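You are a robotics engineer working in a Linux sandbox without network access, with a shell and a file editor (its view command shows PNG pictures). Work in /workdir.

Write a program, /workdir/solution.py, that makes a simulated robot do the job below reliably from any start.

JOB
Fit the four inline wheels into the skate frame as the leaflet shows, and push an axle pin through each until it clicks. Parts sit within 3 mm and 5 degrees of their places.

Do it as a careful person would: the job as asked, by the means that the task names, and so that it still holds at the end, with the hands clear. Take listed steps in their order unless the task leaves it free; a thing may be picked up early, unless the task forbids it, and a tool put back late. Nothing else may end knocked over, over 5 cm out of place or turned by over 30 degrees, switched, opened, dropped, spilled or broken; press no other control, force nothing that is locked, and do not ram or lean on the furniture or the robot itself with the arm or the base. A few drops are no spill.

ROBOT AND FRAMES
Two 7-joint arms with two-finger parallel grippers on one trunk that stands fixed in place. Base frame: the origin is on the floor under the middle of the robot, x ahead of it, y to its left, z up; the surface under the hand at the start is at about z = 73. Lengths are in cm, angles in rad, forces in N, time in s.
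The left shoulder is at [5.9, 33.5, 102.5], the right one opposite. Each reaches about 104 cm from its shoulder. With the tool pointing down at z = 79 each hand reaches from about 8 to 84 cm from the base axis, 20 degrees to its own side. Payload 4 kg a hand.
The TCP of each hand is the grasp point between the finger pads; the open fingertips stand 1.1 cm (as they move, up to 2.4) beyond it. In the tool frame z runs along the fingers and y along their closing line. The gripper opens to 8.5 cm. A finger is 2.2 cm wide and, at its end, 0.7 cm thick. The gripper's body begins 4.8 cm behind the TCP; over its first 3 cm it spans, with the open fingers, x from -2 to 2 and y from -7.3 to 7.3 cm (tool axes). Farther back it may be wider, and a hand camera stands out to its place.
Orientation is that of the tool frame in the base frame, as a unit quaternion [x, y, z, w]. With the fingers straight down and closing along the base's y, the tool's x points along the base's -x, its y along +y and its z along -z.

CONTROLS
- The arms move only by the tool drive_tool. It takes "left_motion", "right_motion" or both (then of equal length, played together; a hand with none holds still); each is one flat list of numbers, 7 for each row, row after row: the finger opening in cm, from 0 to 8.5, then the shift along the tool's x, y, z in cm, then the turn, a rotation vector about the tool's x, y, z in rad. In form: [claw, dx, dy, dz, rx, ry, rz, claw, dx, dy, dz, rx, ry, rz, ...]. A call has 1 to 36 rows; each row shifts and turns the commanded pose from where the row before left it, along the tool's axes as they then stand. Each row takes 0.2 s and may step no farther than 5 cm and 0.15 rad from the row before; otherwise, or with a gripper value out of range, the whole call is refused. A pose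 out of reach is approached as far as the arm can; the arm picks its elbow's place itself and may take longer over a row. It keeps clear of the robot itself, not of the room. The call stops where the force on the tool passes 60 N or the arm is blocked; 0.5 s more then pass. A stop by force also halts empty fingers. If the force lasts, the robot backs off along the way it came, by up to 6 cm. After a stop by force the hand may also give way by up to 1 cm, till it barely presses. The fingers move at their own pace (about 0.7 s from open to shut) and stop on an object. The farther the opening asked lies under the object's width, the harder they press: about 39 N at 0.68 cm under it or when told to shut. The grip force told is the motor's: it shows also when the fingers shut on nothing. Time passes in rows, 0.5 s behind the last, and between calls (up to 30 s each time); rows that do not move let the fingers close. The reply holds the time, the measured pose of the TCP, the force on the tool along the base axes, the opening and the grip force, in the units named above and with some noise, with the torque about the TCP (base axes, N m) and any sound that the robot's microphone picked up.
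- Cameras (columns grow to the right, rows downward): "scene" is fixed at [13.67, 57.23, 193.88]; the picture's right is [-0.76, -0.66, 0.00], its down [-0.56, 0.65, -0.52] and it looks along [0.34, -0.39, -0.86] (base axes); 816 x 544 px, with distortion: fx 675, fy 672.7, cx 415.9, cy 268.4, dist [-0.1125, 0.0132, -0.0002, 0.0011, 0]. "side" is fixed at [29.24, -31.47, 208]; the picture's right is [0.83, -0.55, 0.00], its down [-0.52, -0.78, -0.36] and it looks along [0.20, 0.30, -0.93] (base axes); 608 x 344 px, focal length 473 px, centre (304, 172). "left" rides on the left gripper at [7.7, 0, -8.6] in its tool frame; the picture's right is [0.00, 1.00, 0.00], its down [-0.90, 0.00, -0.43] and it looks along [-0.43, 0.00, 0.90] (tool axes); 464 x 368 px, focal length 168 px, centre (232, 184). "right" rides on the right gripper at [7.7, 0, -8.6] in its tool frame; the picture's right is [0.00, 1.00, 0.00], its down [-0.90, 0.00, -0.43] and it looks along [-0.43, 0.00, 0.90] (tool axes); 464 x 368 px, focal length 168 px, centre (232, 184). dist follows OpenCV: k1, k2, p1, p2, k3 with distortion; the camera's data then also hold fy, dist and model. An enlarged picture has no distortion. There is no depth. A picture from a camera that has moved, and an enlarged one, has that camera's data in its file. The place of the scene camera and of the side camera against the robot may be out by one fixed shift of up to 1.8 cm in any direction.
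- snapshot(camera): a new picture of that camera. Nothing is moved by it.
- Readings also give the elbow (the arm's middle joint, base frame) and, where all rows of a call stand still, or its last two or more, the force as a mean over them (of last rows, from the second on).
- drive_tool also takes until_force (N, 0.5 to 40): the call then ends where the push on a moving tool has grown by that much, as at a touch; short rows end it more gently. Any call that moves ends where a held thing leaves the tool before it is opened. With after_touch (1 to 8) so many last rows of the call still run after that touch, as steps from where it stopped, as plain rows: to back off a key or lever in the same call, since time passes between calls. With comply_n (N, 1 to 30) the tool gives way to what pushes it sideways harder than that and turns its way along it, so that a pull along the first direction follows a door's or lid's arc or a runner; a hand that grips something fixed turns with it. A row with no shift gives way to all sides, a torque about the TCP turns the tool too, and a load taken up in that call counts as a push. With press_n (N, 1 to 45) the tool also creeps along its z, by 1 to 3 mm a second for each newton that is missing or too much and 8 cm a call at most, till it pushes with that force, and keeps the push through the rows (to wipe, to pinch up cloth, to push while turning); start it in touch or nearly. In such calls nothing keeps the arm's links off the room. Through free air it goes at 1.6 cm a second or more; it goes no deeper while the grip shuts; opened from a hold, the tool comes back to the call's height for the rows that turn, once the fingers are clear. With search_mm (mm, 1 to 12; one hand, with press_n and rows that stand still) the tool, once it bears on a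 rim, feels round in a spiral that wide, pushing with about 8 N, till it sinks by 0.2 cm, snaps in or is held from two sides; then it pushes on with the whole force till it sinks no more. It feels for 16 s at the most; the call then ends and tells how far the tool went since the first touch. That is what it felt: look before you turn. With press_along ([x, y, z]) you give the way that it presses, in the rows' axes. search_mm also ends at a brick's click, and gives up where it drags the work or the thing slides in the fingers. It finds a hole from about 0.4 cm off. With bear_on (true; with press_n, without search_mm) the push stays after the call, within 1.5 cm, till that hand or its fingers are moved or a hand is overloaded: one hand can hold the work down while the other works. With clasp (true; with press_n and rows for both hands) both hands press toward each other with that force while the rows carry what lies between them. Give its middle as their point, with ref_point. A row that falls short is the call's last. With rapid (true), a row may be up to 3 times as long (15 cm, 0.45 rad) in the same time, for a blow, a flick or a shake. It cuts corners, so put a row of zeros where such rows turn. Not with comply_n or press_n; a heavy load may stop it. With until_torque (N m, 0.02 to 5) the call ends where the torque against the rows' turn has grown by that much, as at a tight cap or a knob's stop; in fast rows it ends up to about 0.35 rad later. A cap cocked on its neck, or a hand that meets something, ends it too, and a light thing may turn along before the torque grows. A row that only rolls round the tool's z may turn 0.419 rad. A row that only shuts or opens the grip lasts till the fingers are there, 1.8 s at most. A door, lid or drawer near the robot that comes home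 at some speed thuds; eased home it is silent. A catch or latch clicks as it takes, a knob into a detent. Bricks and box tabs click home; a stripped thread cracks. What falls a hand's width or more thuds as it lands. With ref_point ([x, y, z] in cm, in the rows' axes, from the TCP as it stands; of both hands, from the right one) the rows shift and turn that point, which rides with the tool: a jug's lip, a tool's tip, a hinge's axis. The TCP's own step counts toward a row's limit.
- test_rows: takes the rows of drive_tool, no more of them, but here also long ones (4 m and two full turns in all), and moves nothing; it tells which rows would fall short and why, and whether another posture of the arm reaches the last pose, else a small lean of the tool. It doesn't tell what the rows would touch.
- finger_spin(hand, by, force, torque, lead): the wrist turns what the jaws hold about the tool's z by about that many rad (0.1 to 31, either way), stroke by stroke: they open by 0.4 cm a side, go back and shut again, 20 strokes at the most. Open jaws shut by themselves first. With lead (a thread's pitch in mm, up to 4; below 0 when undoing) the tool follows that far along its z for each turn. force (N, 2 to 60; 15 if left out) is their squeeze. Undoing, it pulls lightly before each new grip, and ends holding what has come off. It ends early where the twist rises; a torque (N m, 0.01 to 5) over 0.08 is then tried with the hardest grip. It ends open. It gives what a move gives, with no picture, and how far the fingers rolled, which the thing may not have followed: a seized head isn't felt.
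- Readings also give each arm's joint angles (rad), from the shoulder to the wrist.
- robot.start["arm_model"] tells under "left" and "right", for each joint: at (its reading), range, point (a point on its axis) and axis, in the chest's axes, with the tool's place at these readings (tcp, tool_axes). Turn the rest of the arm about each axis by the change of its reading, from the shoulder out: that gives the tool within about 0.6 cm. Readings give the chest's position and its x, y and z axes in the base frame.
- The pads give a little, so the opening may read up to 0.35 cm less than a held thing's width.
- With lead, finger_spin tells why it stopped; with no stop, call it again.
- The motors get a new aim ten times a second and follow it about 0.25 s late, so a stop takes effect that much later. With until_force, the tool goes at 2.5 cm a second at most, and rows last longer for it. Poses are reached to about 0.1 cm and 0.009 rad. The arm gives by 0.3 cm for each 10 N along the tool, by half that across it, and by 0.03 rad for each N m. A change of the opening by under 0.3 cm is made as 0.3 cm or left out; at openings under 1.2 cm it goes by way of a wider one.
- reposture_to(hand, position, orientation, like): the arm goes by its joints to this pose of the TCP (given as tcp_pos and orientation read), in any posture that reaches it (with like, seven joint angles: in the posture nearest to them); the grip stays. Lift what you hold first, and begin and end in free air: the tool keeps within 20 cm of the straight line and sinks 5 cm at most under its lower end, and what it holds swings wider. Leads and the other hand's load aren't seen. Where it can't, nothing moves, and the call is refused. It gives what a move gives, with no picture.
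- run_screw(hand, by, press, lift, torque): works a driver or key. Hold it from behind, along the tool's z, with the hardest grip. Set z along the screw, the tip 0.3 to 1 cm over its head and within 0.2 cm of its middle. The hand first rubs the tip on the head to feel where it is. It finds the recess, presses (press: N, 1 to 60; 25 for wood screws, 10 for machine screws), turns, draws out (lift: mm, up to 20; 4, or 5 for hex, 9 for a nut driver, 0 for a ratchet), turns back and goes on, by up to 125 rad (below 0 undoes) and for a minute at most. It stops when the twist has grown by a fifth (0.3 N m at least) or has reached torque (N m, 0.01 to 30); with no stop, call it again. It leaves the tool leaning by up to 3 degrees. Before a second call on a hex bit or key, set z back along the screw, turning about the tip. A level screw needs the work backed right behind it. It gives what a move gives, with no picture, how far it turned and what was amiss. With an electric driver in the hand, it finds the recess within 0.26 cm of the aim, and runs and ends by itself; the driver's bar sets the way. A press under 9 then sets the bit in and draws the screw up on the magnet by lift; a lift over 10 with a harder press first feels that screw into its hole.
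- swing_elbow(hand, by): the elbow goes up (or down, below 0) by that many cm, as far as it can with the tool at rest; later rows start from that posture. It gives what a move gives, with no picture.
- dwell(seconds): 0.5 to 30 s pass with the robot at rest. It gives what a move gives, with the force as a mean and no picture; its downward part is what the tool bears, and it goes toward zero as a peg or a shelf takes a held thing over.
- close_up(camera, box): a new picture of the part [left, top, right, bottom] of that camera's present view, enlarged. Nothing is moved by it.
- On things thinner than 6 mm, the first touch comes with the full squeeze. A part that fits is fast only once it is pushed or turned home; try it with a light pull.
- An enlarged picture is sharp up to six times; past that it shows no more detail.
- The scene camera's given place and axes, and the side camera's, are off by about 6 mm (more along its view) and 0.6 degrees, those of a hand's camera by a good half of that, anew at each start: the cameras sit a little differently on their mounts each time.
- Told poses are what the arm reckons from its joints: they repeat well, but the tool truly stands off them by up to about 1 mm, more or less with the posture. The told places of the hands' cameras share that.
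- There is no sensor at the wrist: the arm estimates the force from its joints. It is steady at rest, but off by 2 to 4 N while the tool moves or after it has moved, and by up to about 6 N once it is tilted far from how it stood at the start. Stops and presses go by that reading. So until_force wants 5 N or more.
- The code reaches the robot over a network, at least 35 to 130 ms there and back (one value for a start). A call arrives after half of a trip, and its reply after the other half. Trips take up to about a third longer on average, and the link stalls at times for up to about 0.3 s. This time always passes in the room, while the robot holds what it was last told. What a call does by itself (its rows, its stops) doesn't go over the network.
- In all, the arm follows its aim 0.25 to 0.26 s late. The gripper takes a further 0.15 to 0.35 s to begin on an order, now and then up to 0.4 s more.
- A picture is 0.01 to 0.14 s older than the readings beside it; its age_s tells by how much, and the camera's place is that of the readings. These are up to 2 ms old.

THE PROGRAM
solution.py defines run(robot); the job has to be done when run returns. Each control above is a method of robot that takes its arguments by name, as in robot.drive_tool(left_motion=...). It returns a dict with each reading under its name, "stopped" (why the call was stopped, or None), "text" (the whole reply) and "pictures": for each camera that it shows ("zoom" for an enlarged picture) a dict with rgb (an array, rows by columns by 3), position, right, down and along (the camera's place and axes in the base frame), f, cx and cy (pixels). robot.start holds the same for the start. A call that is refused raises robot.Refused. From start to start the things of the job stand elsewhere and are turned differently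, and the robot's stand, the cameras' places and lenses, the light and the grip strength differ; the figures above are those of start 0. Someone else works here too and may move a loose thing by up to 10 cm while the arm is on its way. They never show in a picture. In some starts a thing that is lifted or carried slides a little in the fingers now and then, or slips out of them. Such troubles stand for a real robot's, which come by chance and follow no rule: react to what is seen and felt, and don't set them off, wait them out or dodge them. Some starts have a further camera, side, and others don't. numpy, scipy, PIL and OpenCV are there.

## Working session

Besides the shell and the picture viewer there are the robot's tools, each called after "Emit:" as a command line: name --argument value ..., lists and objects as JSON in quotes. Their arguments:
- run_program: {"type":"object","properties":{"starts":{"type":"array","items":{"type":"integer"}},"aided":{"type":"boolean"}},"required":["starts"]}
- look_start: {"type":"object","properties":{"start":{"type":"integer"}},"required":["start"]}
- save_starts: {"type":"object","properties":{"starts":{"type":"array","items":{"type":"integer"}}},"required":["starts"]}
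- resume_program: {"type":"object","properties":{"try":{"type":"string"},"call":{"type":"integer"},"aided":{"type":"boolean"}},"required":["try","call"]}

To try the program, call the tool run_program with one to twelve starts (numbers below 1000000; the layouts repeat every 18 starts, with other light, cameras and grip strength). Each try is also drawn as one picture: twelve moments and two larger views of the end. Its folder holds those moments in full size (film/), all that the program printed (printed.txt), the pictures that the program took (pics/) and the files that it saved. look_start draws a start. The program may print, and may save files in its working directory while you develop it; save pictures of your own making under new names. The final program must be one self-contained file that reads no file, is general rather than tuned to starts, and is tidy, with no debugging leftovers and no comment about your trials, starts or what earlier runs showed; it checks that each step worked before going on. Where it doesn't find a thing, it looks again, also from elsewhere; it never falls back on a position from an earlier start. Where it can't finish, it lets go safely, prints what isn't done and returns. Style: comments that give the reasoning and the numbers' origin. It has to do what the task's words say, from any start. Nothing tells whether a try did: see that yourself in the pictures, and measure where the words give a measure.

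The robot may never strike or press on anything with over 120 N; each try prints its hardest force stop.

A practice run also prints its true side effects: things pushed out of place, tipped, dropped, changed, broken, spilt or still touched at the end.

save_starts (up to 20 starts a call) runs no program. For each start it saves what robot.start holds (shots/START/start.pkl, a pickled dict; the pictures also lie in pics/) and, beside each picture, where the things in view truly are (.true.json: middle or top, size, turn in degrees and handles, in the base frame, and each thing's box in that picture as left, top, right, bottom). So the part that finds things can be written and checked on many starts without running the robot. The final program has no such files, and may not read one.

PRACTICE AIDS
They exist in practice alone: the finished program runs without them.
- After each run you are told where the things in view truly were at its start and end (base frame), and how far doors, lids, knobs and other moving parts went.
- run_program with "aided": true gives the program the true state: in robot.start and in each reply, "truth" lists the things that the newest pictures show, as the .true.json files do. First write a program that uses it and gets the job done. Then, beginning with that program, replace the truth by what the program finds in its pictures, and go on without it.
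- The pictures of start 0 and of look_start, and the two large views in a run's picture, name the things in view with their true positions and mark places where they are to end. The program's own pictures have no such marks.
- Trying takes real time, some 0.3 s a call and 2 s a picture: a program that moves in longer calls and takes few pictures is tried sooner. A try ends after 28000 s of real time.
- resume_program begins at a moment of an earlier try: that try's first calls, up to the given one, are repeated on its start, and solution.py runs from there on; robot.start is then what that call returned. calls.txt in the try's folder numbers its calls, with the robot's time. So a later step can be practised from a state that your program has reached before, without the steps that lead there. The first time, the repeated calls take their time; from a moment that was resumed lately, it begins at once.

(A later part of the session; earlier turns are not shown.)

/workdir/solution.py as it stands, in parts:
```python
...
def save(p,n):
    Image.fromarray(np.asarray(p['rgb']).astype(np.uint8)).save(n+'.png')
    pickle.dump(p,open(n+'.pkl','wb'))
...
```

Emit:
run_program --starts '[0]' --aided true

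```text
start 0: the program ran to its end; ended at 2 s after 9 calls; force stops 0; side effects: none; picture: runs/002_start0/film.png
truly, at the start (base frame, cm): skate frame middle [71.1, 9.9, 77.4], turned 165.0 degrees; orange inline wheel middle [70.0, 39.1, 77.4], turned -91.0 degrees; teal inline wheel middle [60.5, 39.3, 77.4], turned -91.0 degrees; teal inline wheel middle [69.9, 28.7, 77.4], turned -91.0 degrees; orange inline wheel middle [60.3, 28.9, 77.4], turned -91.0 degrees; axle pin middle [63.6, -21.6, 75.3], turned -112.0 degrees; axle pin middle [61.8, -26.1, 75.3], turned -112.0 degrees; axle pin middle [60.0, -30.5, 75.3], turned -112.0 degrees; axle pin middle [58.1, -34.9, 75.3], turned -112.0 degrees; axle pin board middle [59.8, -27.9, 74.2], turned -112.0 degrees; skate wheel board middle [65.2, 34.0, 74.1], turned -91.0 degrees
truly, at the end (base frame, cm): skate frame middle [71.1, 9.9, 77.4], turned 165.0 degrees; orange inline wheel middle [70.0, 39.1, 77.4], turned -91.0 degrees; teal inline wheel middle [60.5, 39.3, 77.4], turned -91.0 degrees; teal inline wheel middle [69.9, 28.7, 77.4], turned -91.0 degrees; orange inline wheel middle [60.3, 28.9, 77.4], turned -91.0 degrees; axle pin middle [63.6, -21.6, 75.3], turned -112.0 degrees; axle pin middle [61.8, -26.1, 75.3], turned -112.0 degrees; axle pin middle [60.0, -30.5, 75.3], turned -112.0 degrees; axle pin middle [58.1, -34.9, 75.3], turned -112.0 degrees; axle pin board middle [59.8, -27.9, 74.2], turned -112.0 degrees; skate wheel board middle [65.2, 34.0, 74.1], turned -91.0 degrees
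 1406.0, 'cx': 765.0, 'cy': 517.0, 'age_s': 0.045, 'rgb': (542, 816, 3)}
3.75 times; it has an f, cx and cy of its own {'position': array([ 13.67,  57.23, 193.88]), 'right': array([-0.755 , -0.6557,  0.    ]), 'down': array([-0.5614,  0.6465, -0.5166]), 'along': array([ 0.3387, -0.39  , -0.8562]), 'f': 2529.9, 'cx': 1253.2, 'cy': 573.5, 'age_s': 0.041, 'rgb': (542, 816, 3)}
3.73 times; it has an f, cx and cy of its own {'position': array([ 13.67,  57.23, 193.88]), 'right': array([-0.755 , -0.6557,  0.    ]), 'down': array([-0.5614,  0.6465, -0.5166]), 'along': array([ 0.3387, -0.39  , -0.8562]), 'f': 2514.6, 'cx': 866.8, 'cy': 873.1, 'age_s': 0.027, 'rgb': (542, 816, 3)}
1.91 times; it has an f, cx and cy of its own {'position': array([ 29.24, -31.47, 208.  ]), 'right': array([ 0.8338, -0.5521,  0.    ]), 'down': array([-0.5158, -0.7789, -0.3567]), 'along': array([ 0.1969,  0.2974, -0.9342]), 'f': 903.1, 'cx': 63.2, 'cy': 328.7, 'age_s': 0.044, 'rgb': (344, 608, 3)}
4.59 times; it has an f, cx and cy of its own {'position': array([ 29.24, -31.47, 208.  ]), 'right': array([ 0.8338, -0.5521,  0.    ]), 'down': array([-0.5158, -0.7789, -0.3567]), 'along': array([ 0.1969,  0.2974, -0.9342]), 'f': 2167.5, 'cx': 115.9, 'cy': 261.4, 'age_s': 0.021, 'rgb': (344, 608, 3)}
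4.91 times; it has an f, cx and cy of its own {'position': array([ 29.24, -31.47, 208.  ]), 'right': array([ 0.8338, -0.5521,  0.    ]), 'down': array([-0.5158, -0.7789, -0.3567]), 'along': array([ 0.1969,  0.2974, -0.9342]), 'f': 2322.3, 'cx': -167.8, 'cy': -383.3, 'age_s': 0.027, 'rgb': (344, 608, 3)}
4.05 times; it has an f, cx and cy of its own {'position': array([ 29.24, -31.47, 208.  ]), 'right': array([ 0.8338, -0.5521,  0.    ]), 'down': array([-0.5158, -0.7789, -0.3567]), 'along': array([ 0.1969,  0.2974, -0.9342]), 'f': 1912.5, 'cx': 350.5, 'cy': 433.0, 'age_s': 0.043, 'rgb': (344, 608, 3)}
3.78 times; it has an f, cx and cy of its own {'position': array([ 13.67,  57.23, 193.88]), 'right': array([-0.755 , -0.6557,  0.    ]), 'down': array([-0.5614,  0.6465, -0.5166]), 'along': array([ 0.3387, -0.39  , -0.8562]), 'f': 2551.7, 'cx': 862.0, 'cy': -101.1, 'age_s': 0.028, 'rgb': (542, 816, 3)}
7.41 times; it has an f, cx and cy of its own {'position': array([ 13.67,  57.23, 193.88]), 'right': array([-0.755 , -0.6557,  0.    ]), 'down': array([-0.5614,  0.6465, -0.5166]), 'along': array([ 0.3387, -0.39  , -0.8562]), 'f': 4998.9, 'cx': -312.2, 'cy': 887.1, 'age_s': 0.021, 'rgb': (542, 816, 3)}
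```

```bash
cd /workdir; ls -R runs/002_start0; cat runs/002_start0/calls.txt; head -c 3000 runs/002_start0/printed.txt
```

```text
runs/002_start0:
calls.txt
film
film.png
pics
printed.txt
solution.py
z0.pkl
z0.png
z1.pkl
z1.png
z2.pkl
z2.png
z3.pkl
z3.png
z4.pkl
z4.png
z5.pkl
z5.png
z6.pkl
z6.png
z7.pkl
z7.png
z8.pkl
z8.png

runs/002_start0/film:
00_0s.png
01_0s.png
02_0s.png
03_0s.png
04_0s.png
05_0s.png
06_2s.png
07_2s.png
08_2s.png
09_2s.png
10_2s.png
11_2s.png

runs/002_start0/pics:
000_left.json
000_left.png
000_right.json
000_right.png
000_scene.json
000_scene.png
000_side.json
000_side.png
001_zoom.json
001_zoom.png
002_zoom.json
002_zoom.png
003_zoom.json
003_zoom.png
004_zoom.json
004_zoom.png
005_zoom.json
005_zoom.png
006_zoom.json
006_zoom.png
007_zoom.json
007_zoom.png
008_zoom.json
008_zoom.png
009_zoom.json
009_zoom.png
1 0.1 s close_up
2 0.4 s close_up
3 0.7 s close_up
4 1.1 s close_up
5 1.3 s close_up
6 1.5 s close_up
7 1.8 s close_up
8 2.0 s close_up
9 2.4 s close_up
[{'name': 'skate frame', 'centre': [71.1, 9.9, 77.4], 'size': [27.6, 9.0, 8.8], 'yaw': 165.0, 'tilt': 0, 'foot_top_z': [73.0, 81.7]}, {'name': 'orange inline wheel', 'centre': [70.0, 39.1, 77.4], 'size': [7.0, 7.0, 2.4], 'yaw': -91.0, 'tilt': 90, 'foot_top_z': [73.9, 80.9]}, {'name': 'teal inline wheel', 'centre': [60.5, 39.3, 77.4], 'size': [7.0, 7.0, 2.4], 'yaw': -91.0, 'tilt': 90, 'foot_top_z': [73.9, 80.9]}, {'name': 'teal inline wheel', 'centre': [69.9, 28.7, 77.4], 'size': [7.0, 7.0, 2.4], 'yaw': -91.0, 'tilt': 90, 'foot_top_z': [73.9, 80.9]}, {'name': 'orange inline wheel', 'centre': [60.3, 28.9, 77.4], 'size': [7.0, 7.0, 2.4], 'yaw': -91.0, 'tilt': 90, 'foot_top_z': [73.9, 80.9]}, {'name': 'axle pin', 'centre': [63.6, -21.6, 75.3], 'size': [1.6, 1.6, 4.7], 'yaw': -112.0, 'tilt':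 90, 'foot_top_z': [74.5, 76.1]}, {'name': 'axle pin', 'centre': [61.8, -26.1, 75.3], 'size': [1.6, 1.6, 4.7], 'yaw': -112.0, 'tilt': 90, 'foot_top_z': [74.5, 76.1]}, {'name': 'axle pin', 'centre': [60.0, -30.5, 75.3], 'size': [1.6, 1.6, 4.7], 'yaw': -112.0, 'tilt': 90, 'foot_top_z': [74.5, 76.1]}, {'name': 'axle pin', 'centre': [58.1, -34.9, 75.3], 'size': [1.6, 1.6, 4.7], 'yaw': -112.0, 'tilt': 90, 'foot_top_z': [74.5, 76.1]}, {'name': 'axle pin board', 'centre': [59.8, -27.9, 74.2], 'size': [20.0, 10.0, 2.4], 'yaw': -112.0, 'tilt': 0, 'foot_top_z': [73.0, 75.4]}, {'name': 'skate wheel board', 'centre': [65.2, 34.0, 74.1], 'size': [20.0, 18.0, 2.2], 'yaw': -91.0, 'tilt': 0, 'foot_top_z': [73.0, 75.2]}]
2.08 times; it has an f, cx and cy of its own {'position': array([ 13.67,  57.23, 193.88]), 'right': array([-0.755 , -0.6557,  0.    ]), 'down': array([-0.5614,  0.6465, -0.5166]), 'along': array([ 0.3387, -0.39  , -0.8562]), 'f': 1406.0, 'cx': 765.0, 'cy': 517.0, 'age_s': 0.045, 'rgb': (542, 816, 3)}
3.75 times; it has an f, cx and cy of its own {'position': array([ 13.67,  57.23, 193.88]), 'right': array([-0.755 , -0.6557,  0.    ]), 'down': array([-0.5614,  0.6465, -0.5166]), 'along': array([ 0.3387, -0.39  , -0.8562]), 'f': 2529.9, 'cx': 1253.2, 'cy': 573.5, 'age_s': 0.041, 'rgb': (542, 816, 3)}
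3.73 times; it has an f, cx and cy of its own {'position': array([ 13.67,  57.23, 193.88]), 'right': array([-0.755 , -0.6557,  0.    ]), 'down': array([-0.5614,  0.6465, -0.5166]), 'along': array([ 0.3387, -0.39  , -0.8562]), 'f': 2514.6, 'cx': 866.8, 'cy': 873.1, 'age_s': 0.027, 'rgb': (542, 816, 3)}
1.91 times; it has an f, cx and cy of its own {'position': array([ 29.24, -31.47, 208.  ]), 'right': array([ 0.8338, -0.5521,  0.    ]), 'down': array([-0.5158, -0.7789, -0.3567]), 'along': array([ 0.1969,  0.2974, -0.9342]), 'f': 903.1, 'cx': 63.2, 'cy': 328.7, 'age_s': 0.044, 'rgb': (344, 608, 3)}
4.59 times; it has an f, cx and cy of its own {'position': array([ 29.24, -31.47, 208.  ]), 'right': array([ 0.8338, -0.5521,  0.    ]), 'down': array([-0.5158, -0.7789, -0.3567]), 'along': array([ 0.1969,  0.2974, -0.9342]), 'f': 2167.5, 'cx': 115.9, 'cy': 261.4, 'age_s': 0.02
```

View /workdir/runs/002_start0/film.png

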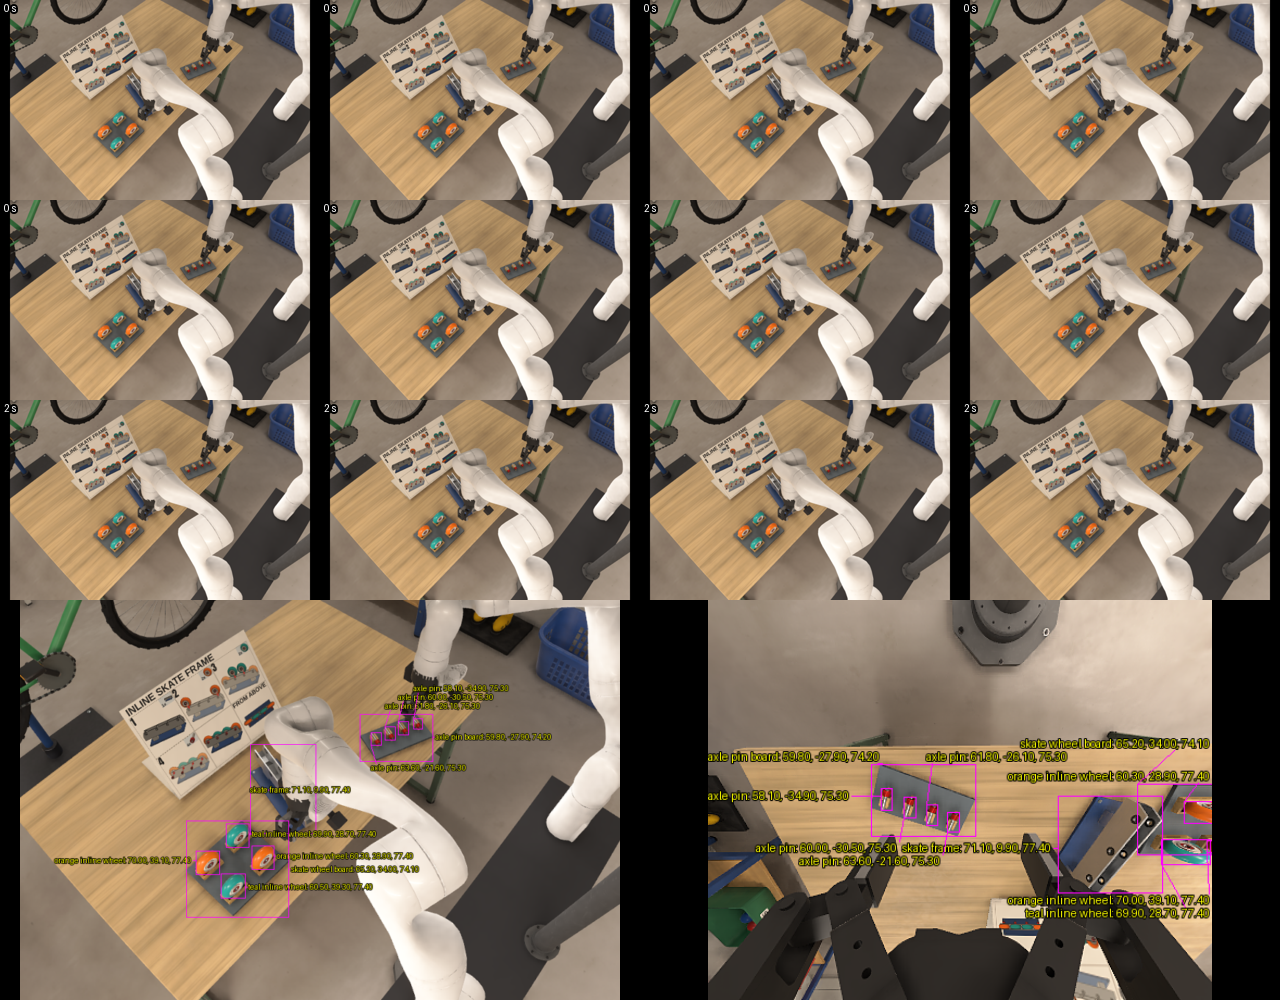

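View /workdir/runs/002_start0/z0.png

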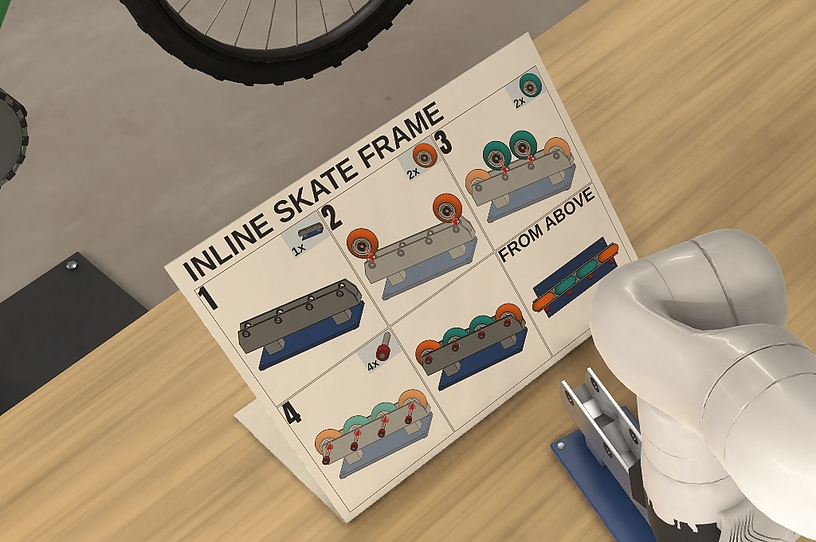

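View /workdir/runs/002_start0/z1.png

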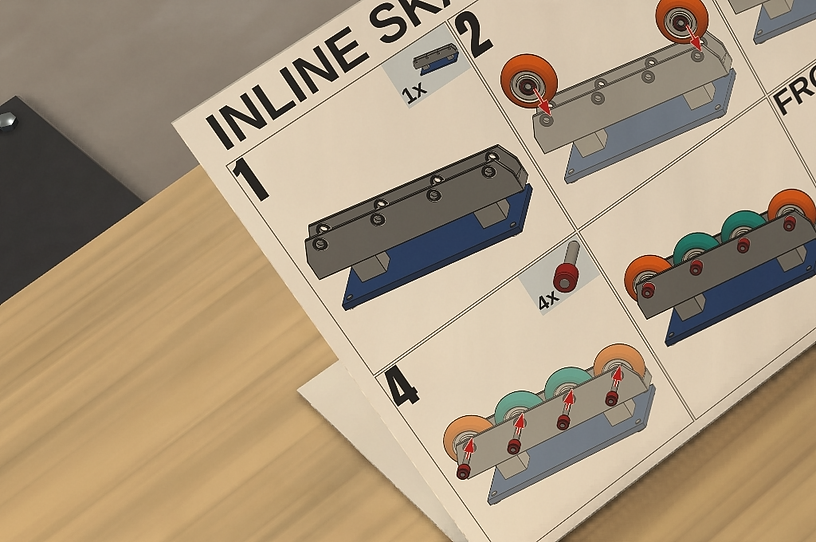

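View /workdir/runs/002_start0/z2.png

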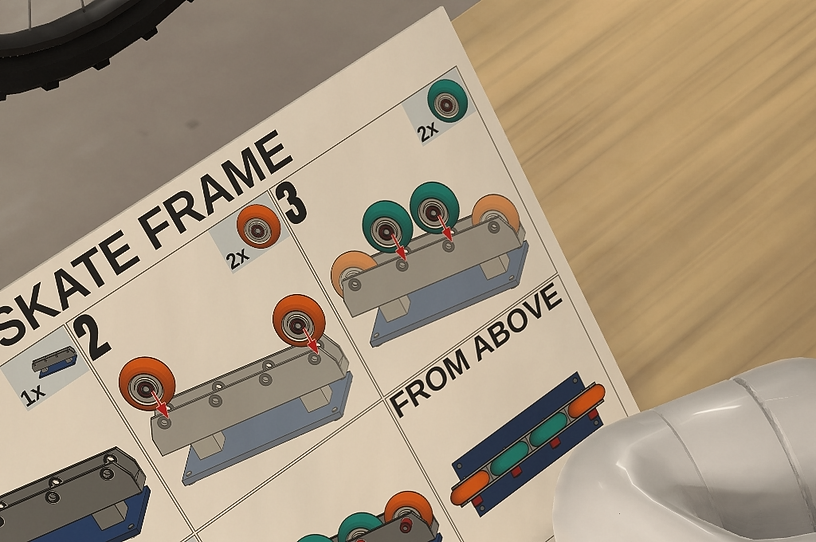

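View /workdir/runs/002_start0/z4.png

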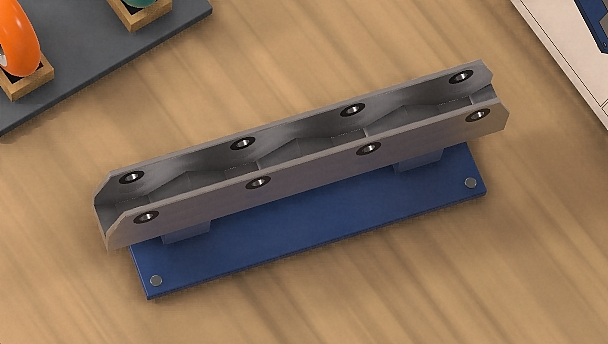

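View /workdir/runs/002_start0/z7.png

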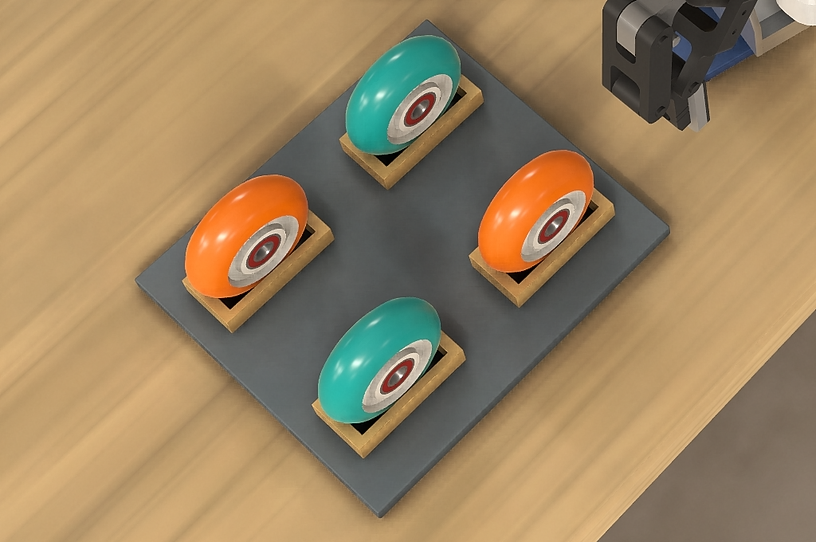

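View /workdir/runs/002_start0/z8.png

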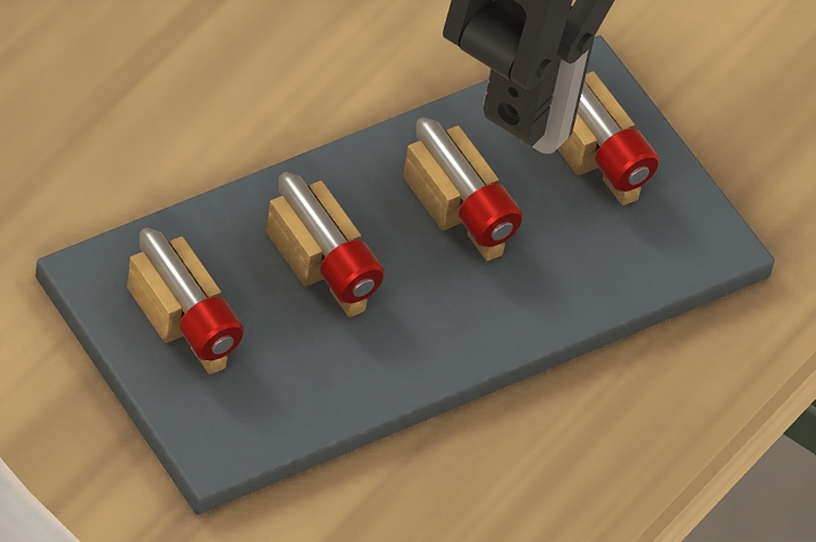

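```bash
cd /workdir; cat > mont.py <<'E'
import sys
from PIL import Image, ImageDraw
def mont(files,out,cols=3,w=None,labels=None):
    ims=[Image.open(f).convert('RGB') if isinstance(f,str) else f for f in files]
    if w: ims=[i.resize((w,int(i.height*w/i.width)),Image.LANCZOS) for i in ims]
    W=max(i.width for i in ims);H=max(i.height for i in ims)
    rows=(len(ims)+cols-1)//cols
    M=Image.new('RGB',(W*cols,H*rows))
    d=ImageDraw.Draw(M)
    for k,i in enumerate(ims):
        M.paste(i,((k%cols)*W,(k//cols)*H))
        d.text(((k%cols)*W+3,(k//cols)*H+3),str(labels[k]) if labels else (files[k][-28:] if isinstance(files[k],str) else str(k)),fill=(255,255,0))
    M.save(out)
if __name__=='__main__':
    out=sys.argv[1];cols=int(sys.argv[2]);w=int(sys.argv[3]) or None
    mont(sys.argv[4:],out,cols,w)
E
mkdir -p v; python3 mont.py v/a.png 3 660 shots/{0,1,2,3,4,5,6,7,8}/pics/000_scene.png;python3 mont.py v/b.png 3 660 shots/{9,10,11,12,13,14,15,16,17}/pics/000_scene.png;  python3 mont.py v/c.png 3 0 shots/{0,1,2,3,4,5,6,7,8,9,10,11,12,13,14,15,16,17}/pics/000_side.png
```

```text
(no output)
```

View /workdir/v/a.png

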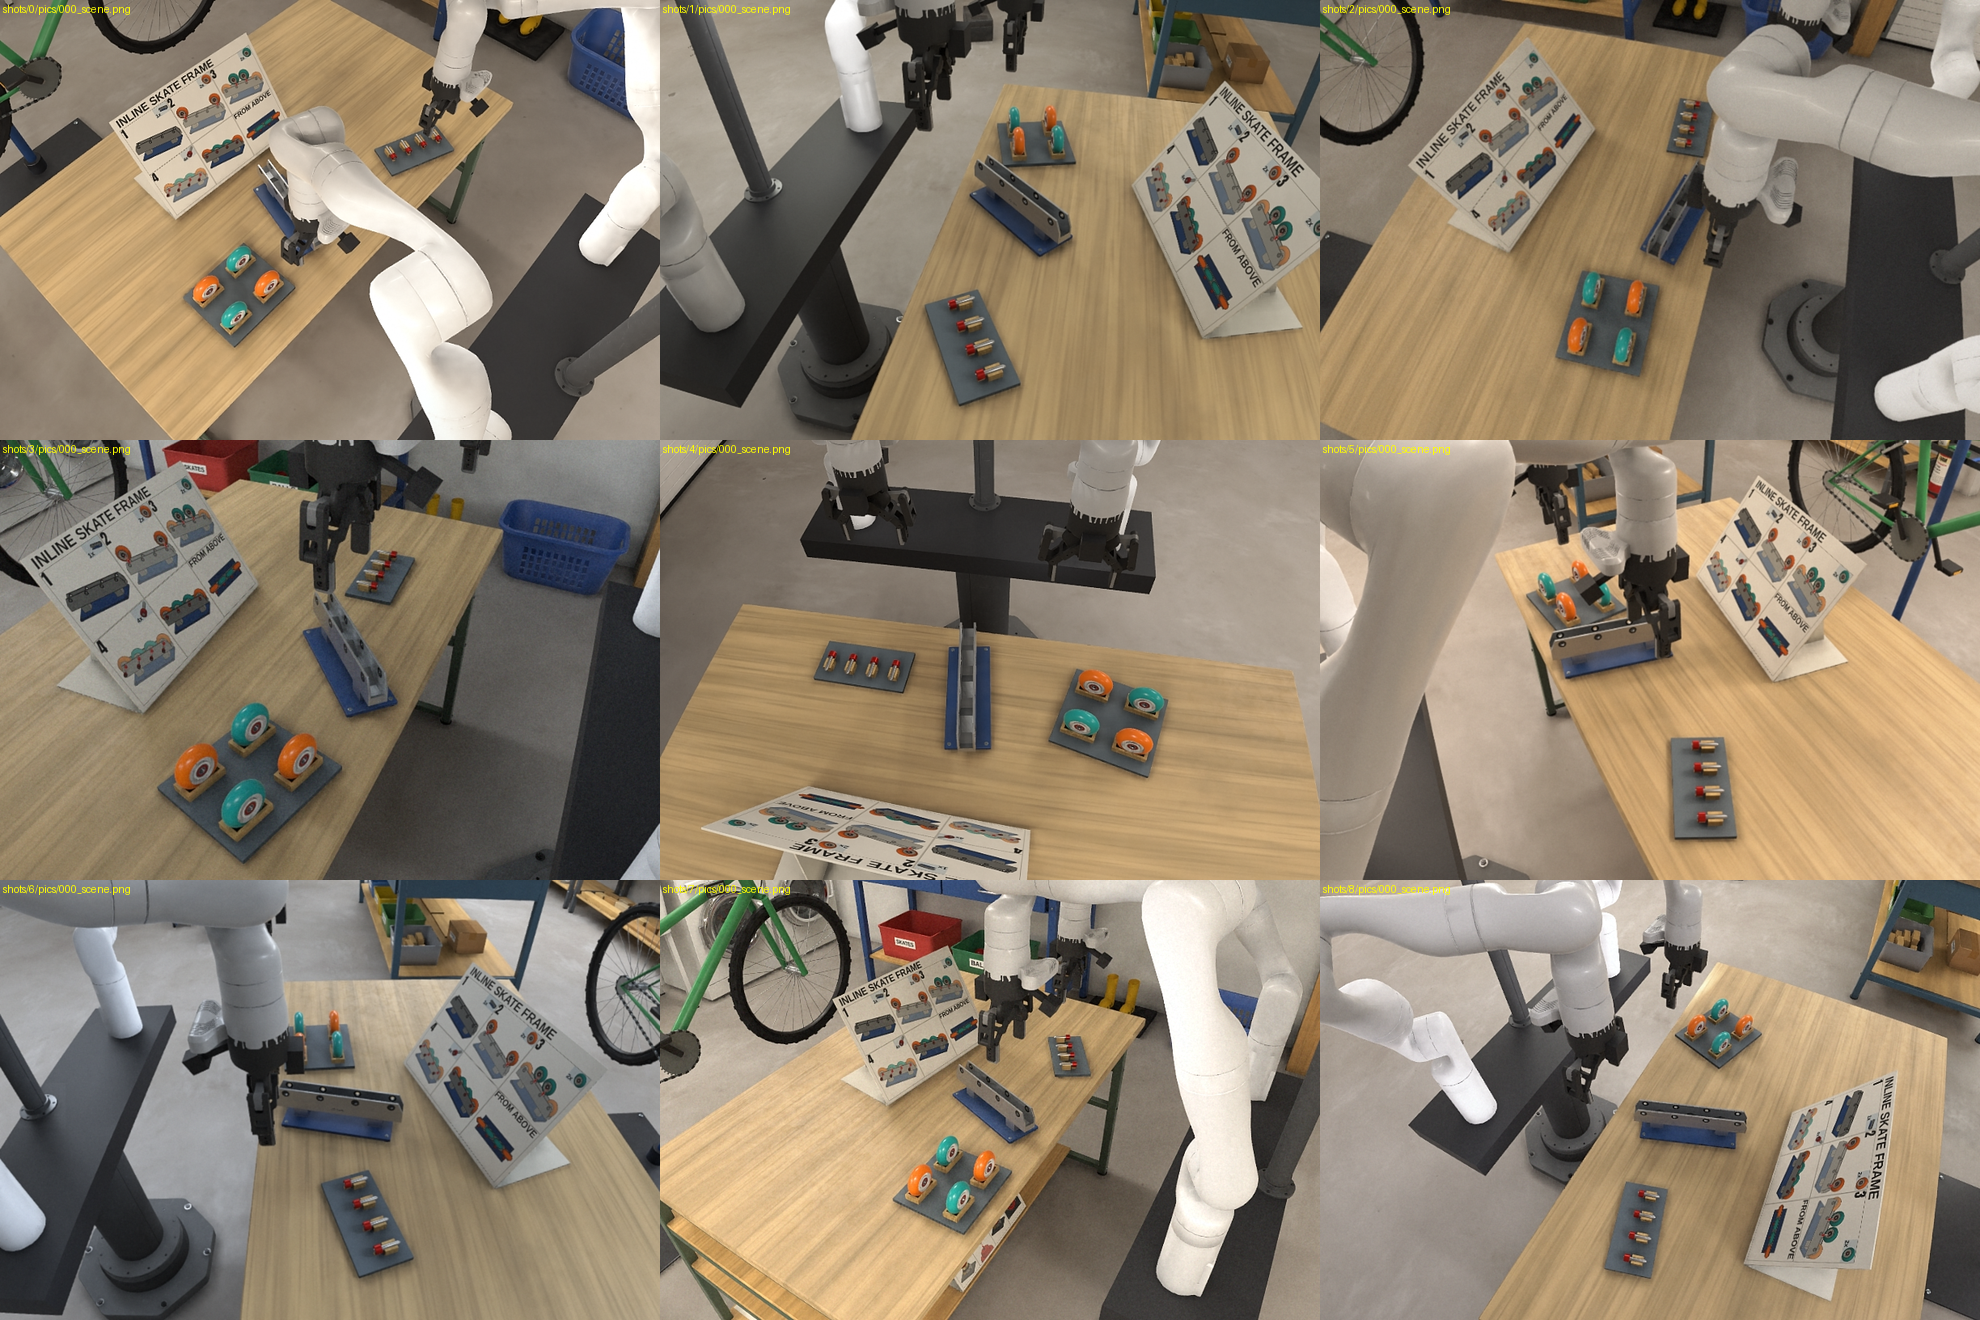

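View /workdir/v/b.png

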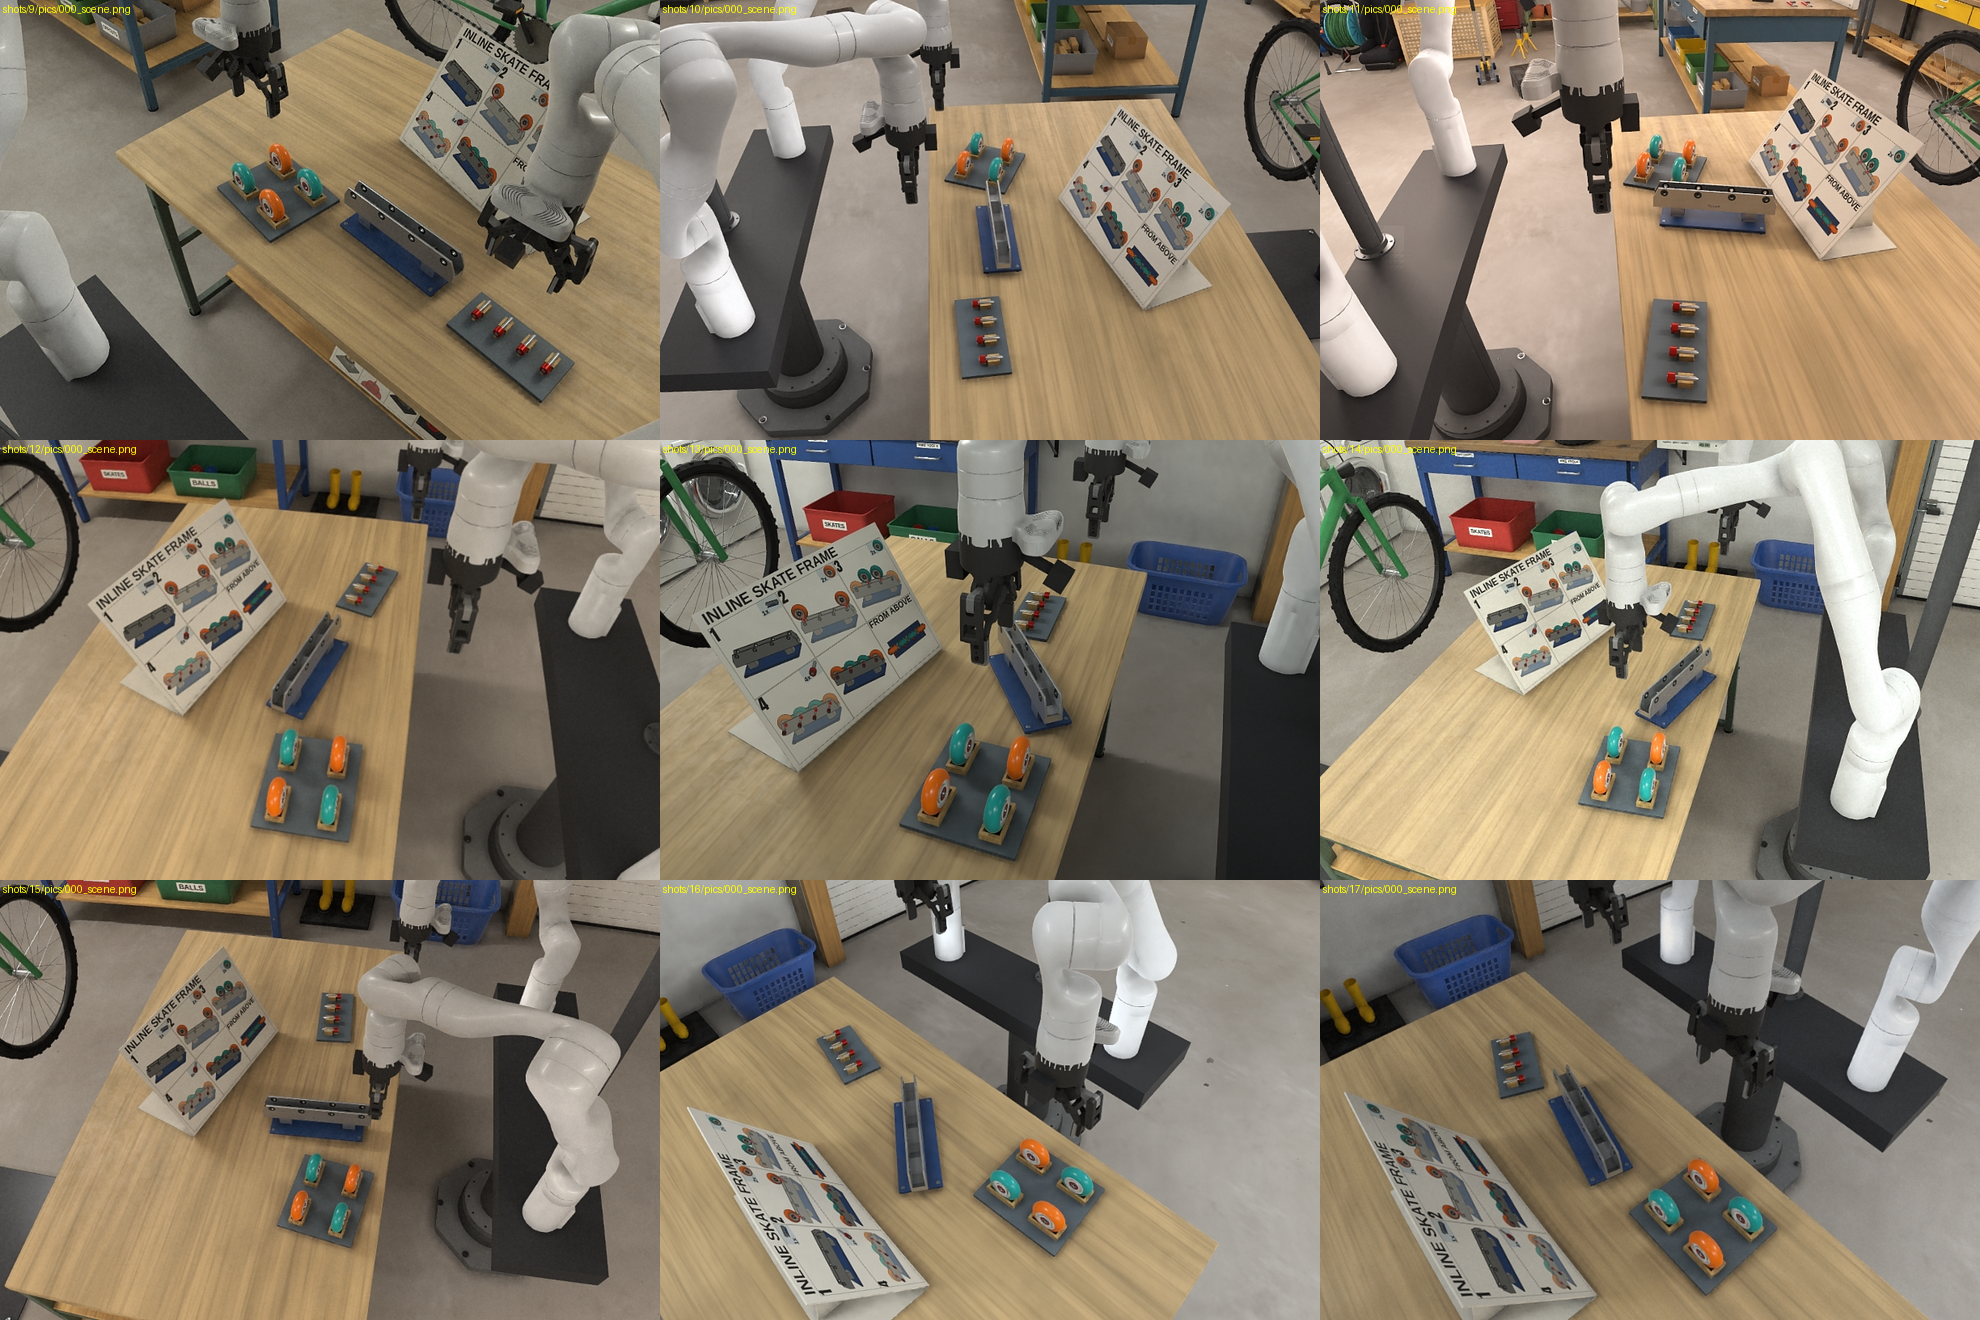

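```bash
cd /workdir; cat > lib0.py <<'E'
import numpy as np, pickle
from scipy.spatial.transform import Rotation as Rot
from PIL import Image
def save(p,n):
    Image.fromarray(np.asarray(p['rgb']).astype(np.uint8)).save(n+'.png')
    pickle.dump(p,open(n+'.pkl','wb'))
def down(yaw, pitch=0.0):
    # tool z down; tool -x points along yaw; pitch>0 leans the fingers toward yaw
    R0=np.array([[-1,0,0],[0,1,0],[0,0,-1.]])
    return Rot.from_euler('z',yaw).as_matrix()@Rot.from_euler('y',-pitch).as_matrix()@R0
class Bot:
    def __init__(s,robot):
        s.r=robot; s.last=dict(robot.start); s.claw={'left':8.5,'right':8.5}
    def upd(s,r):
        for k,v in r.items():
            if k not in('pictures',): s.last[k]=v
        return r
    def pose(s,h):
        return np.array(s.last[h+'_tcp_pos'],float),Rot.from_quat(s.last[h+'_orientation']).as_matrix()
    def rows(s,h,p,R,claw,step=3.0,rstep=0.13,still=0,n=None):
        p0,R0=s.pose(h)
        rv=Rot.from_matrix(R0.T@R).as_rotvec()
        if n is None: n=max(1,int(np.ceil(max(np.linalg.norm(p-p0)/step,np.linalg.norm(rv)/rstep))))
        out=[];Rc=R0
        for i in range(n):
            out.append([claw,*(Rc.T@(p-p0)/n),*(rv/n)])
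            Rc=Rc@Rot.from_rotvec(rv/n).as_matrix()
        out+=[[claw,0,0,0,0,0,0]]*still
        return out
    def move(s,h,p=None,R=None,claw=None,step=3.0,rstep=0.13,still=0,n=None,**kw):
        p0,R0=s.pose(h)
        p=p0 if p is None else np.array(p,float); R=R0 if R is None else R
        if claw is not None: s.claw[h]=claw
        rows=s.rows(h,p,R,s.claw[h],step,rstep,still,n)
        for i in range(0,len(rows),36):
            r=s.upd(s.r.drive_tool(**{h+'_motion':[float(x) for row in rows[i:i+36] for x in row]},**kw))
            if r['stopped']: break
        p1,R1=s.pose(h)
        print(h,'t',r['t'],'to',np.round(p,2),'err',np.round(p1-p,2),'rot',np.round(Rot.from_matrix(R1@R.T).as_rotvec(),4),'F',r[h+'_contact_force'],'open',r[h+'_opening'],r[h+'_grasp_force'],'stop',r['stopped'],list(r['pictures']))
        return r
    def look(s,h,pt,half,name):
        p,R=s.pose(h)
        c=p+R@np.array([7.7,0,-8.6]); 
        d=R.T@(np.array(pt)-c)
        x=d@[0,1,0];y=d@[-.903,0,-.43];z=d@[-.43,0,.903]
        u=232+168*x/z;v=184+168*y/z;w=168*half/z
        box=[max(0,u-w),max(0,v-w*.79),min(464,u+w),min(368,v+w*.79)]
        r=s.r.close_up(camera=h,box=[float(b) for b in box])
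        print(name,r['text'],box,r['pictures']['zoom']['f'])
        save(r['pictures']['zoom'],name)
        return r['pictures']['zoom']
    def snap(s,cam,name):
        r=s.r.snapshot(camera=cam); save(r['pictures'][cam],name); return r['pictures'][cam]
E
cat lib0.py > solution.py; cat >> solution.py <<'E'
def run(robot):
    b=Bot(robot)
    T=robot.start['truth']
    fr=[t for t in T if t['name']=='skate frame'][0]
    c=np.array(fr['centre']);yaw=np.radians(fr['yaw'])
    a=np.array([np.cos(yaw),np.sin(yaw),0]);n=np.array([-a[1],a[0],0])
    if n[0]<0: n=-n
    ny=np.arctan2(n[1],n[0])
    r=b.move('right',[45,-35,100],down(0))
    print(r['text'])
    b.move('left',c+[0,0,20],down(ny))
    b.move('left',c+[0,0,12]-4*n,down(ny))
    b.snap('left','a0')
    b.look('left',c+[0,0,2],16,'a1')
    b.look('left',c+[0,0,2]+7.5*a,8,'a2')
    b.look('left',c+[0,0,2]-7.5*a,8,'a3')
    b.move('left',c+[0,0,12]+8.5*n,down(ny))
    b.look('left',c+[0,0,2],16,'a4')
    b.look('left',c+[0,0,2]+7.5*a,8,'a5')
    b.move('left',c+[0,0,12]-6*n,down(ny))
    b.move('left',c+[0,0,3]-6*n,down(ny,0.6))
    b.snap('left','a6')
    b.look('left',c+[0,0,2],16,'a7')
    b.look('left',c+[0,0,3]+3.8*a-1.5*n,4,'a8')
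    b.look('left',c+[0,0,3]+11.4*a-1.5*n,4,'a9')
    b.look('left',c-1.5*n,4,'a10')
    b.move('left',c+[0,0,14]-6*n,down(ny))
    b.move('left',c+[0,0,14]+6*n,down(ny+np.pi/2))
    b.move('left',c+[0,0,12]+6*n,down(ny+np.pi*.99))
    b.move('left',c+[0,0,5]+6*n,down(ny+np.pi*.99,0.3))
    b.snap('left','b0')
    b.look('left',c+[0,0,2],16,'b1')
    b.look('left',c+[0,0,3]+3.8*a+1.5*n,4,'b2')
    b.look('left',c+1.5*n,4,'b3')
    b.move('left',c+[0,0,20]+6*n,down(ny+np.pi/2))
    pins=[t for t in T if t['name']=='axle pin']
    p=np.array(pins[1]['centre']);py=np.radians(pins[1]['yaw'])+np.pi/2
    b.move('left',[50,30,100],down(0))
    b.move('right',p+[0,0,6],down(py))
    b.snap('right','c0')
    b.look('right',p,5,'c1')
    b.move('right',p+[0,0,6]+7.7*np.array([np.cos(py),np.sin(py),0]),down(py))
    b.look('right',p,5,'c2')
    p=np.array(min(pins,key=lambda t:t['centre'][1])['centre'])
    b.move('right',p+[0,0,6],down(py+np.pi/2))
    b.move('right',p+[0,0,2]-4*np.array([np.cos(py+np.pi/2),np.sin(py+np.pi/2),0]),down(py+np.pi/2,0.6))
    b.look('right',p,4,'c3')
    w=min([t for t in T if 'inline wheel' in t['name']],key=lambda t:t['centre'][0])
    p=np.array(w['centre']);wy=np.radians(w['yaw'])+np.pi/2
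    b.move('left',p+[0,0,10],down(wy))
    b.look('left',p,6,'d0')
    b.move('left',p+[0,0,10]+7.7*np.array([np.cos(wy),np.sin(wy),0]),down(wy))
    b.look('left',p,5,'d1')
    b.move('left',p+[0,0,10]-6*np.array([np.cos(wy),np.sin(wy),0]),down(wy))
    b.move('left',p+[0,0,0]-6*np.array([np.cos(wy),np.sin(wy),0]),down(wy,0.7))
    b.look('left',p,6,'d2')
E
```

```text
(no output)
```

Emit:
run_program --starts '[9]' --aided true

```text
start 9: the program ran to its end; ended at 48 s after 42 calls; force stops 0; side effects: none; picture: runs/003_start9/film.png
truly, at the start (base frame, cm): skate frame middle [61.5, 9.7, 77.4], turned 87.0 degrees; orange inline wheel middle [60.5, 42.3, 77.4], turned -97.0 degrees; teal inline wheel middle [51.0, 43.4, 77.4], turned -97.0 degrees; teal inline wheel middle [59.3, 32.0, 77.4], turned -97.0 degrees; orange inline wheel middle [49.8, 33.1, 77.4], turned -97.0 degrees; axle pin middle [59.4, -10.7, 75.3], turned -94.0 degrees; axle pin middle [59.1, -15.5, 75.3], turned -94.0 degrees; axle pin middle [58.7, -20.3, 75.3], turned -94.0 degrees; axle pin middle [58.4, -25.0, 75.3], turned -94.0 degrees; axle pin board middle [57.7, -17.8, 74.2], turned -94.0 degrees; skate wheel board middle [55.2, 37.7, 74.1], turned -97.0 degrees
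truly, at the end (base frame, cm): skate frame middle [61.5, 9.7, 77.4], turned 87.0 degrees; orange inline wheel middle [60.5, 42.3, 77.4], turned -97.0 degrees; teal inline wheel middle [51.0, 43.4, 77.4], turned -97.0 degrees; teal inline wheel middle [59.3, 32.0, 77.4], turned -97.0 degrees; orange inline wheel middle [49.8, 33.1, 77.4], turned -97.0 degrees; axle pin middle [59.4, -10.7, 75.3], turned -94.0 degrees; axle pin middle [59.1, -15.5, 75.3], turned -94.0 degrees; axle pin middle [58.7, -20.3, 75.3], turned -94.0 degrees; axle pin middle [58.4, -25.0, 75.3], turned -94.0 degrees; axle pin board middle [57.7, -17.8, 74.2], turned -94.0 degrees; skate wheel board middle [55.2, 37.7, 74.1], turned -97.0 degrees; skate leaflet middle [91.9, 8.0, 86.3], turned -104.0 degrees
 np.float64(269.29325366776146), np.float64(235.82781560375315)] 1093.8
left t 28.5 to [67.49  9.39 97.4 ] err [0.02 0.06 0.04] rot [0.0001 0.0028 0.0015] F [-0.2, 0.5, 0.8] open 8.51 0.0 stop None []
left t 31.6 to [ 50.  30. 100.] err [-0.05 -0.01 -0.11] rot [-0.002 -0.004 -0.004] F [2.1, 3.7, 1.5] open 8.51 0.1 stop None []
right t 34.5 to [ 59.1 -15.5  81.3] err [ 0.1  -0.01 -0.05] rot [ 0.0002  0.006  -0.0022] F [0.9, -0.6, 1.5] open 8.51 0.1 stop None []
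c1 4.54 times; it has an f, cx and cy of its own [np.float64(180.89142884203375), np.float64(150.11713498571123), np.float64(283.1916872387206), np.float64(230.93433911909386)] 762.4
right t 36.2 to [ 66.78 -16.04  81.3 ] err [-0.11 -0.04  0.06] rot [-0.0001 -0.004  -0.0022] F [0.7, -0.6, 0.1] open 8.51 0.0 stop None []
c2 3.66 times; it has an f, cx and cy of its own [np.float64(169.00244712321793), np.float64(55.079982131566794), np.float64(295.82817285113305), np.float64(155.27230545661973)] 615.1
right t 39.2 to [ 58.4 -25.   81.3] err [3.08 3.23 0.09] rot [ 0.0041 -0.0044 -0.5701] F [1.4, -0.6, 0.1] open 8.51 0.0 stop None []
right t 40.0 to [ 58.12 -28.99  77.3 ] err [3.27 7.13 4.  ] rot [-0.5665  0.2048 -0.5469] F [1.0, -0.9, 0.0] open 8.51 0.1 stop None []
c3 5.04 times; it has an f, cx and cy of its own [np.float64(192.5624924288017), np.float64(110.56098801780244), np.float64(284.5564637814979), np.float64(183.2362253864324)] 847.7
left t 41.8 to [49.8 33.1 87.4] err [-0.03  0.02  0.  ] rot [-0.0036  0.0062  0.0061] F [0.7, 2.0, 1.3] open 8.51 0.0 stop None []
d0 4.63 times; it has an f, cx and cy of its own [np.float64(182.18833519458883), np.float64(136.43360638971205), np.float64(282.262608078796), np.float64(215.49228196823577)] 779.1
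left t 43.1 to [57.44 32.16 87.4 ] err [ 0.04 -0.11  0.04] rot [ 0.004  -0.0002 -0.0039] F [-0.2, 3.0, 0.0] open 8.51 0.0 stop None []
d1 4.64 times; it has an f, cx and cy of its own [np.float64(182.39650781088312), np.float64(63.99324323787194), np.float64(282.3191190173907), np.float64(142.93210609101294)] 780.7
left t 44.9 to [43.84 33.83 87.4 ] err [-0.01  0.05 -0.04] rot [ 0.0015 -0.0081 -0.0019] F [1.7, 2.0, 0.7] open 8.51 0.0 stop None []
left t 47.6 to [43.84 33.83 77.4 ] err [-0.02 -0.    3.1 ] rot [0.0215 0.2233 0.0007] F [-0.2, 2.0, 2.3] open 8.51 0.0 stop None []
d2 4.08 times; it has an f, cx and cy of its own [np.float64(175.33957399432555), np.float64(181.13854549159365), np.float64(288.92318885293673), np.float64(270.8696012298965)] 686.5
```

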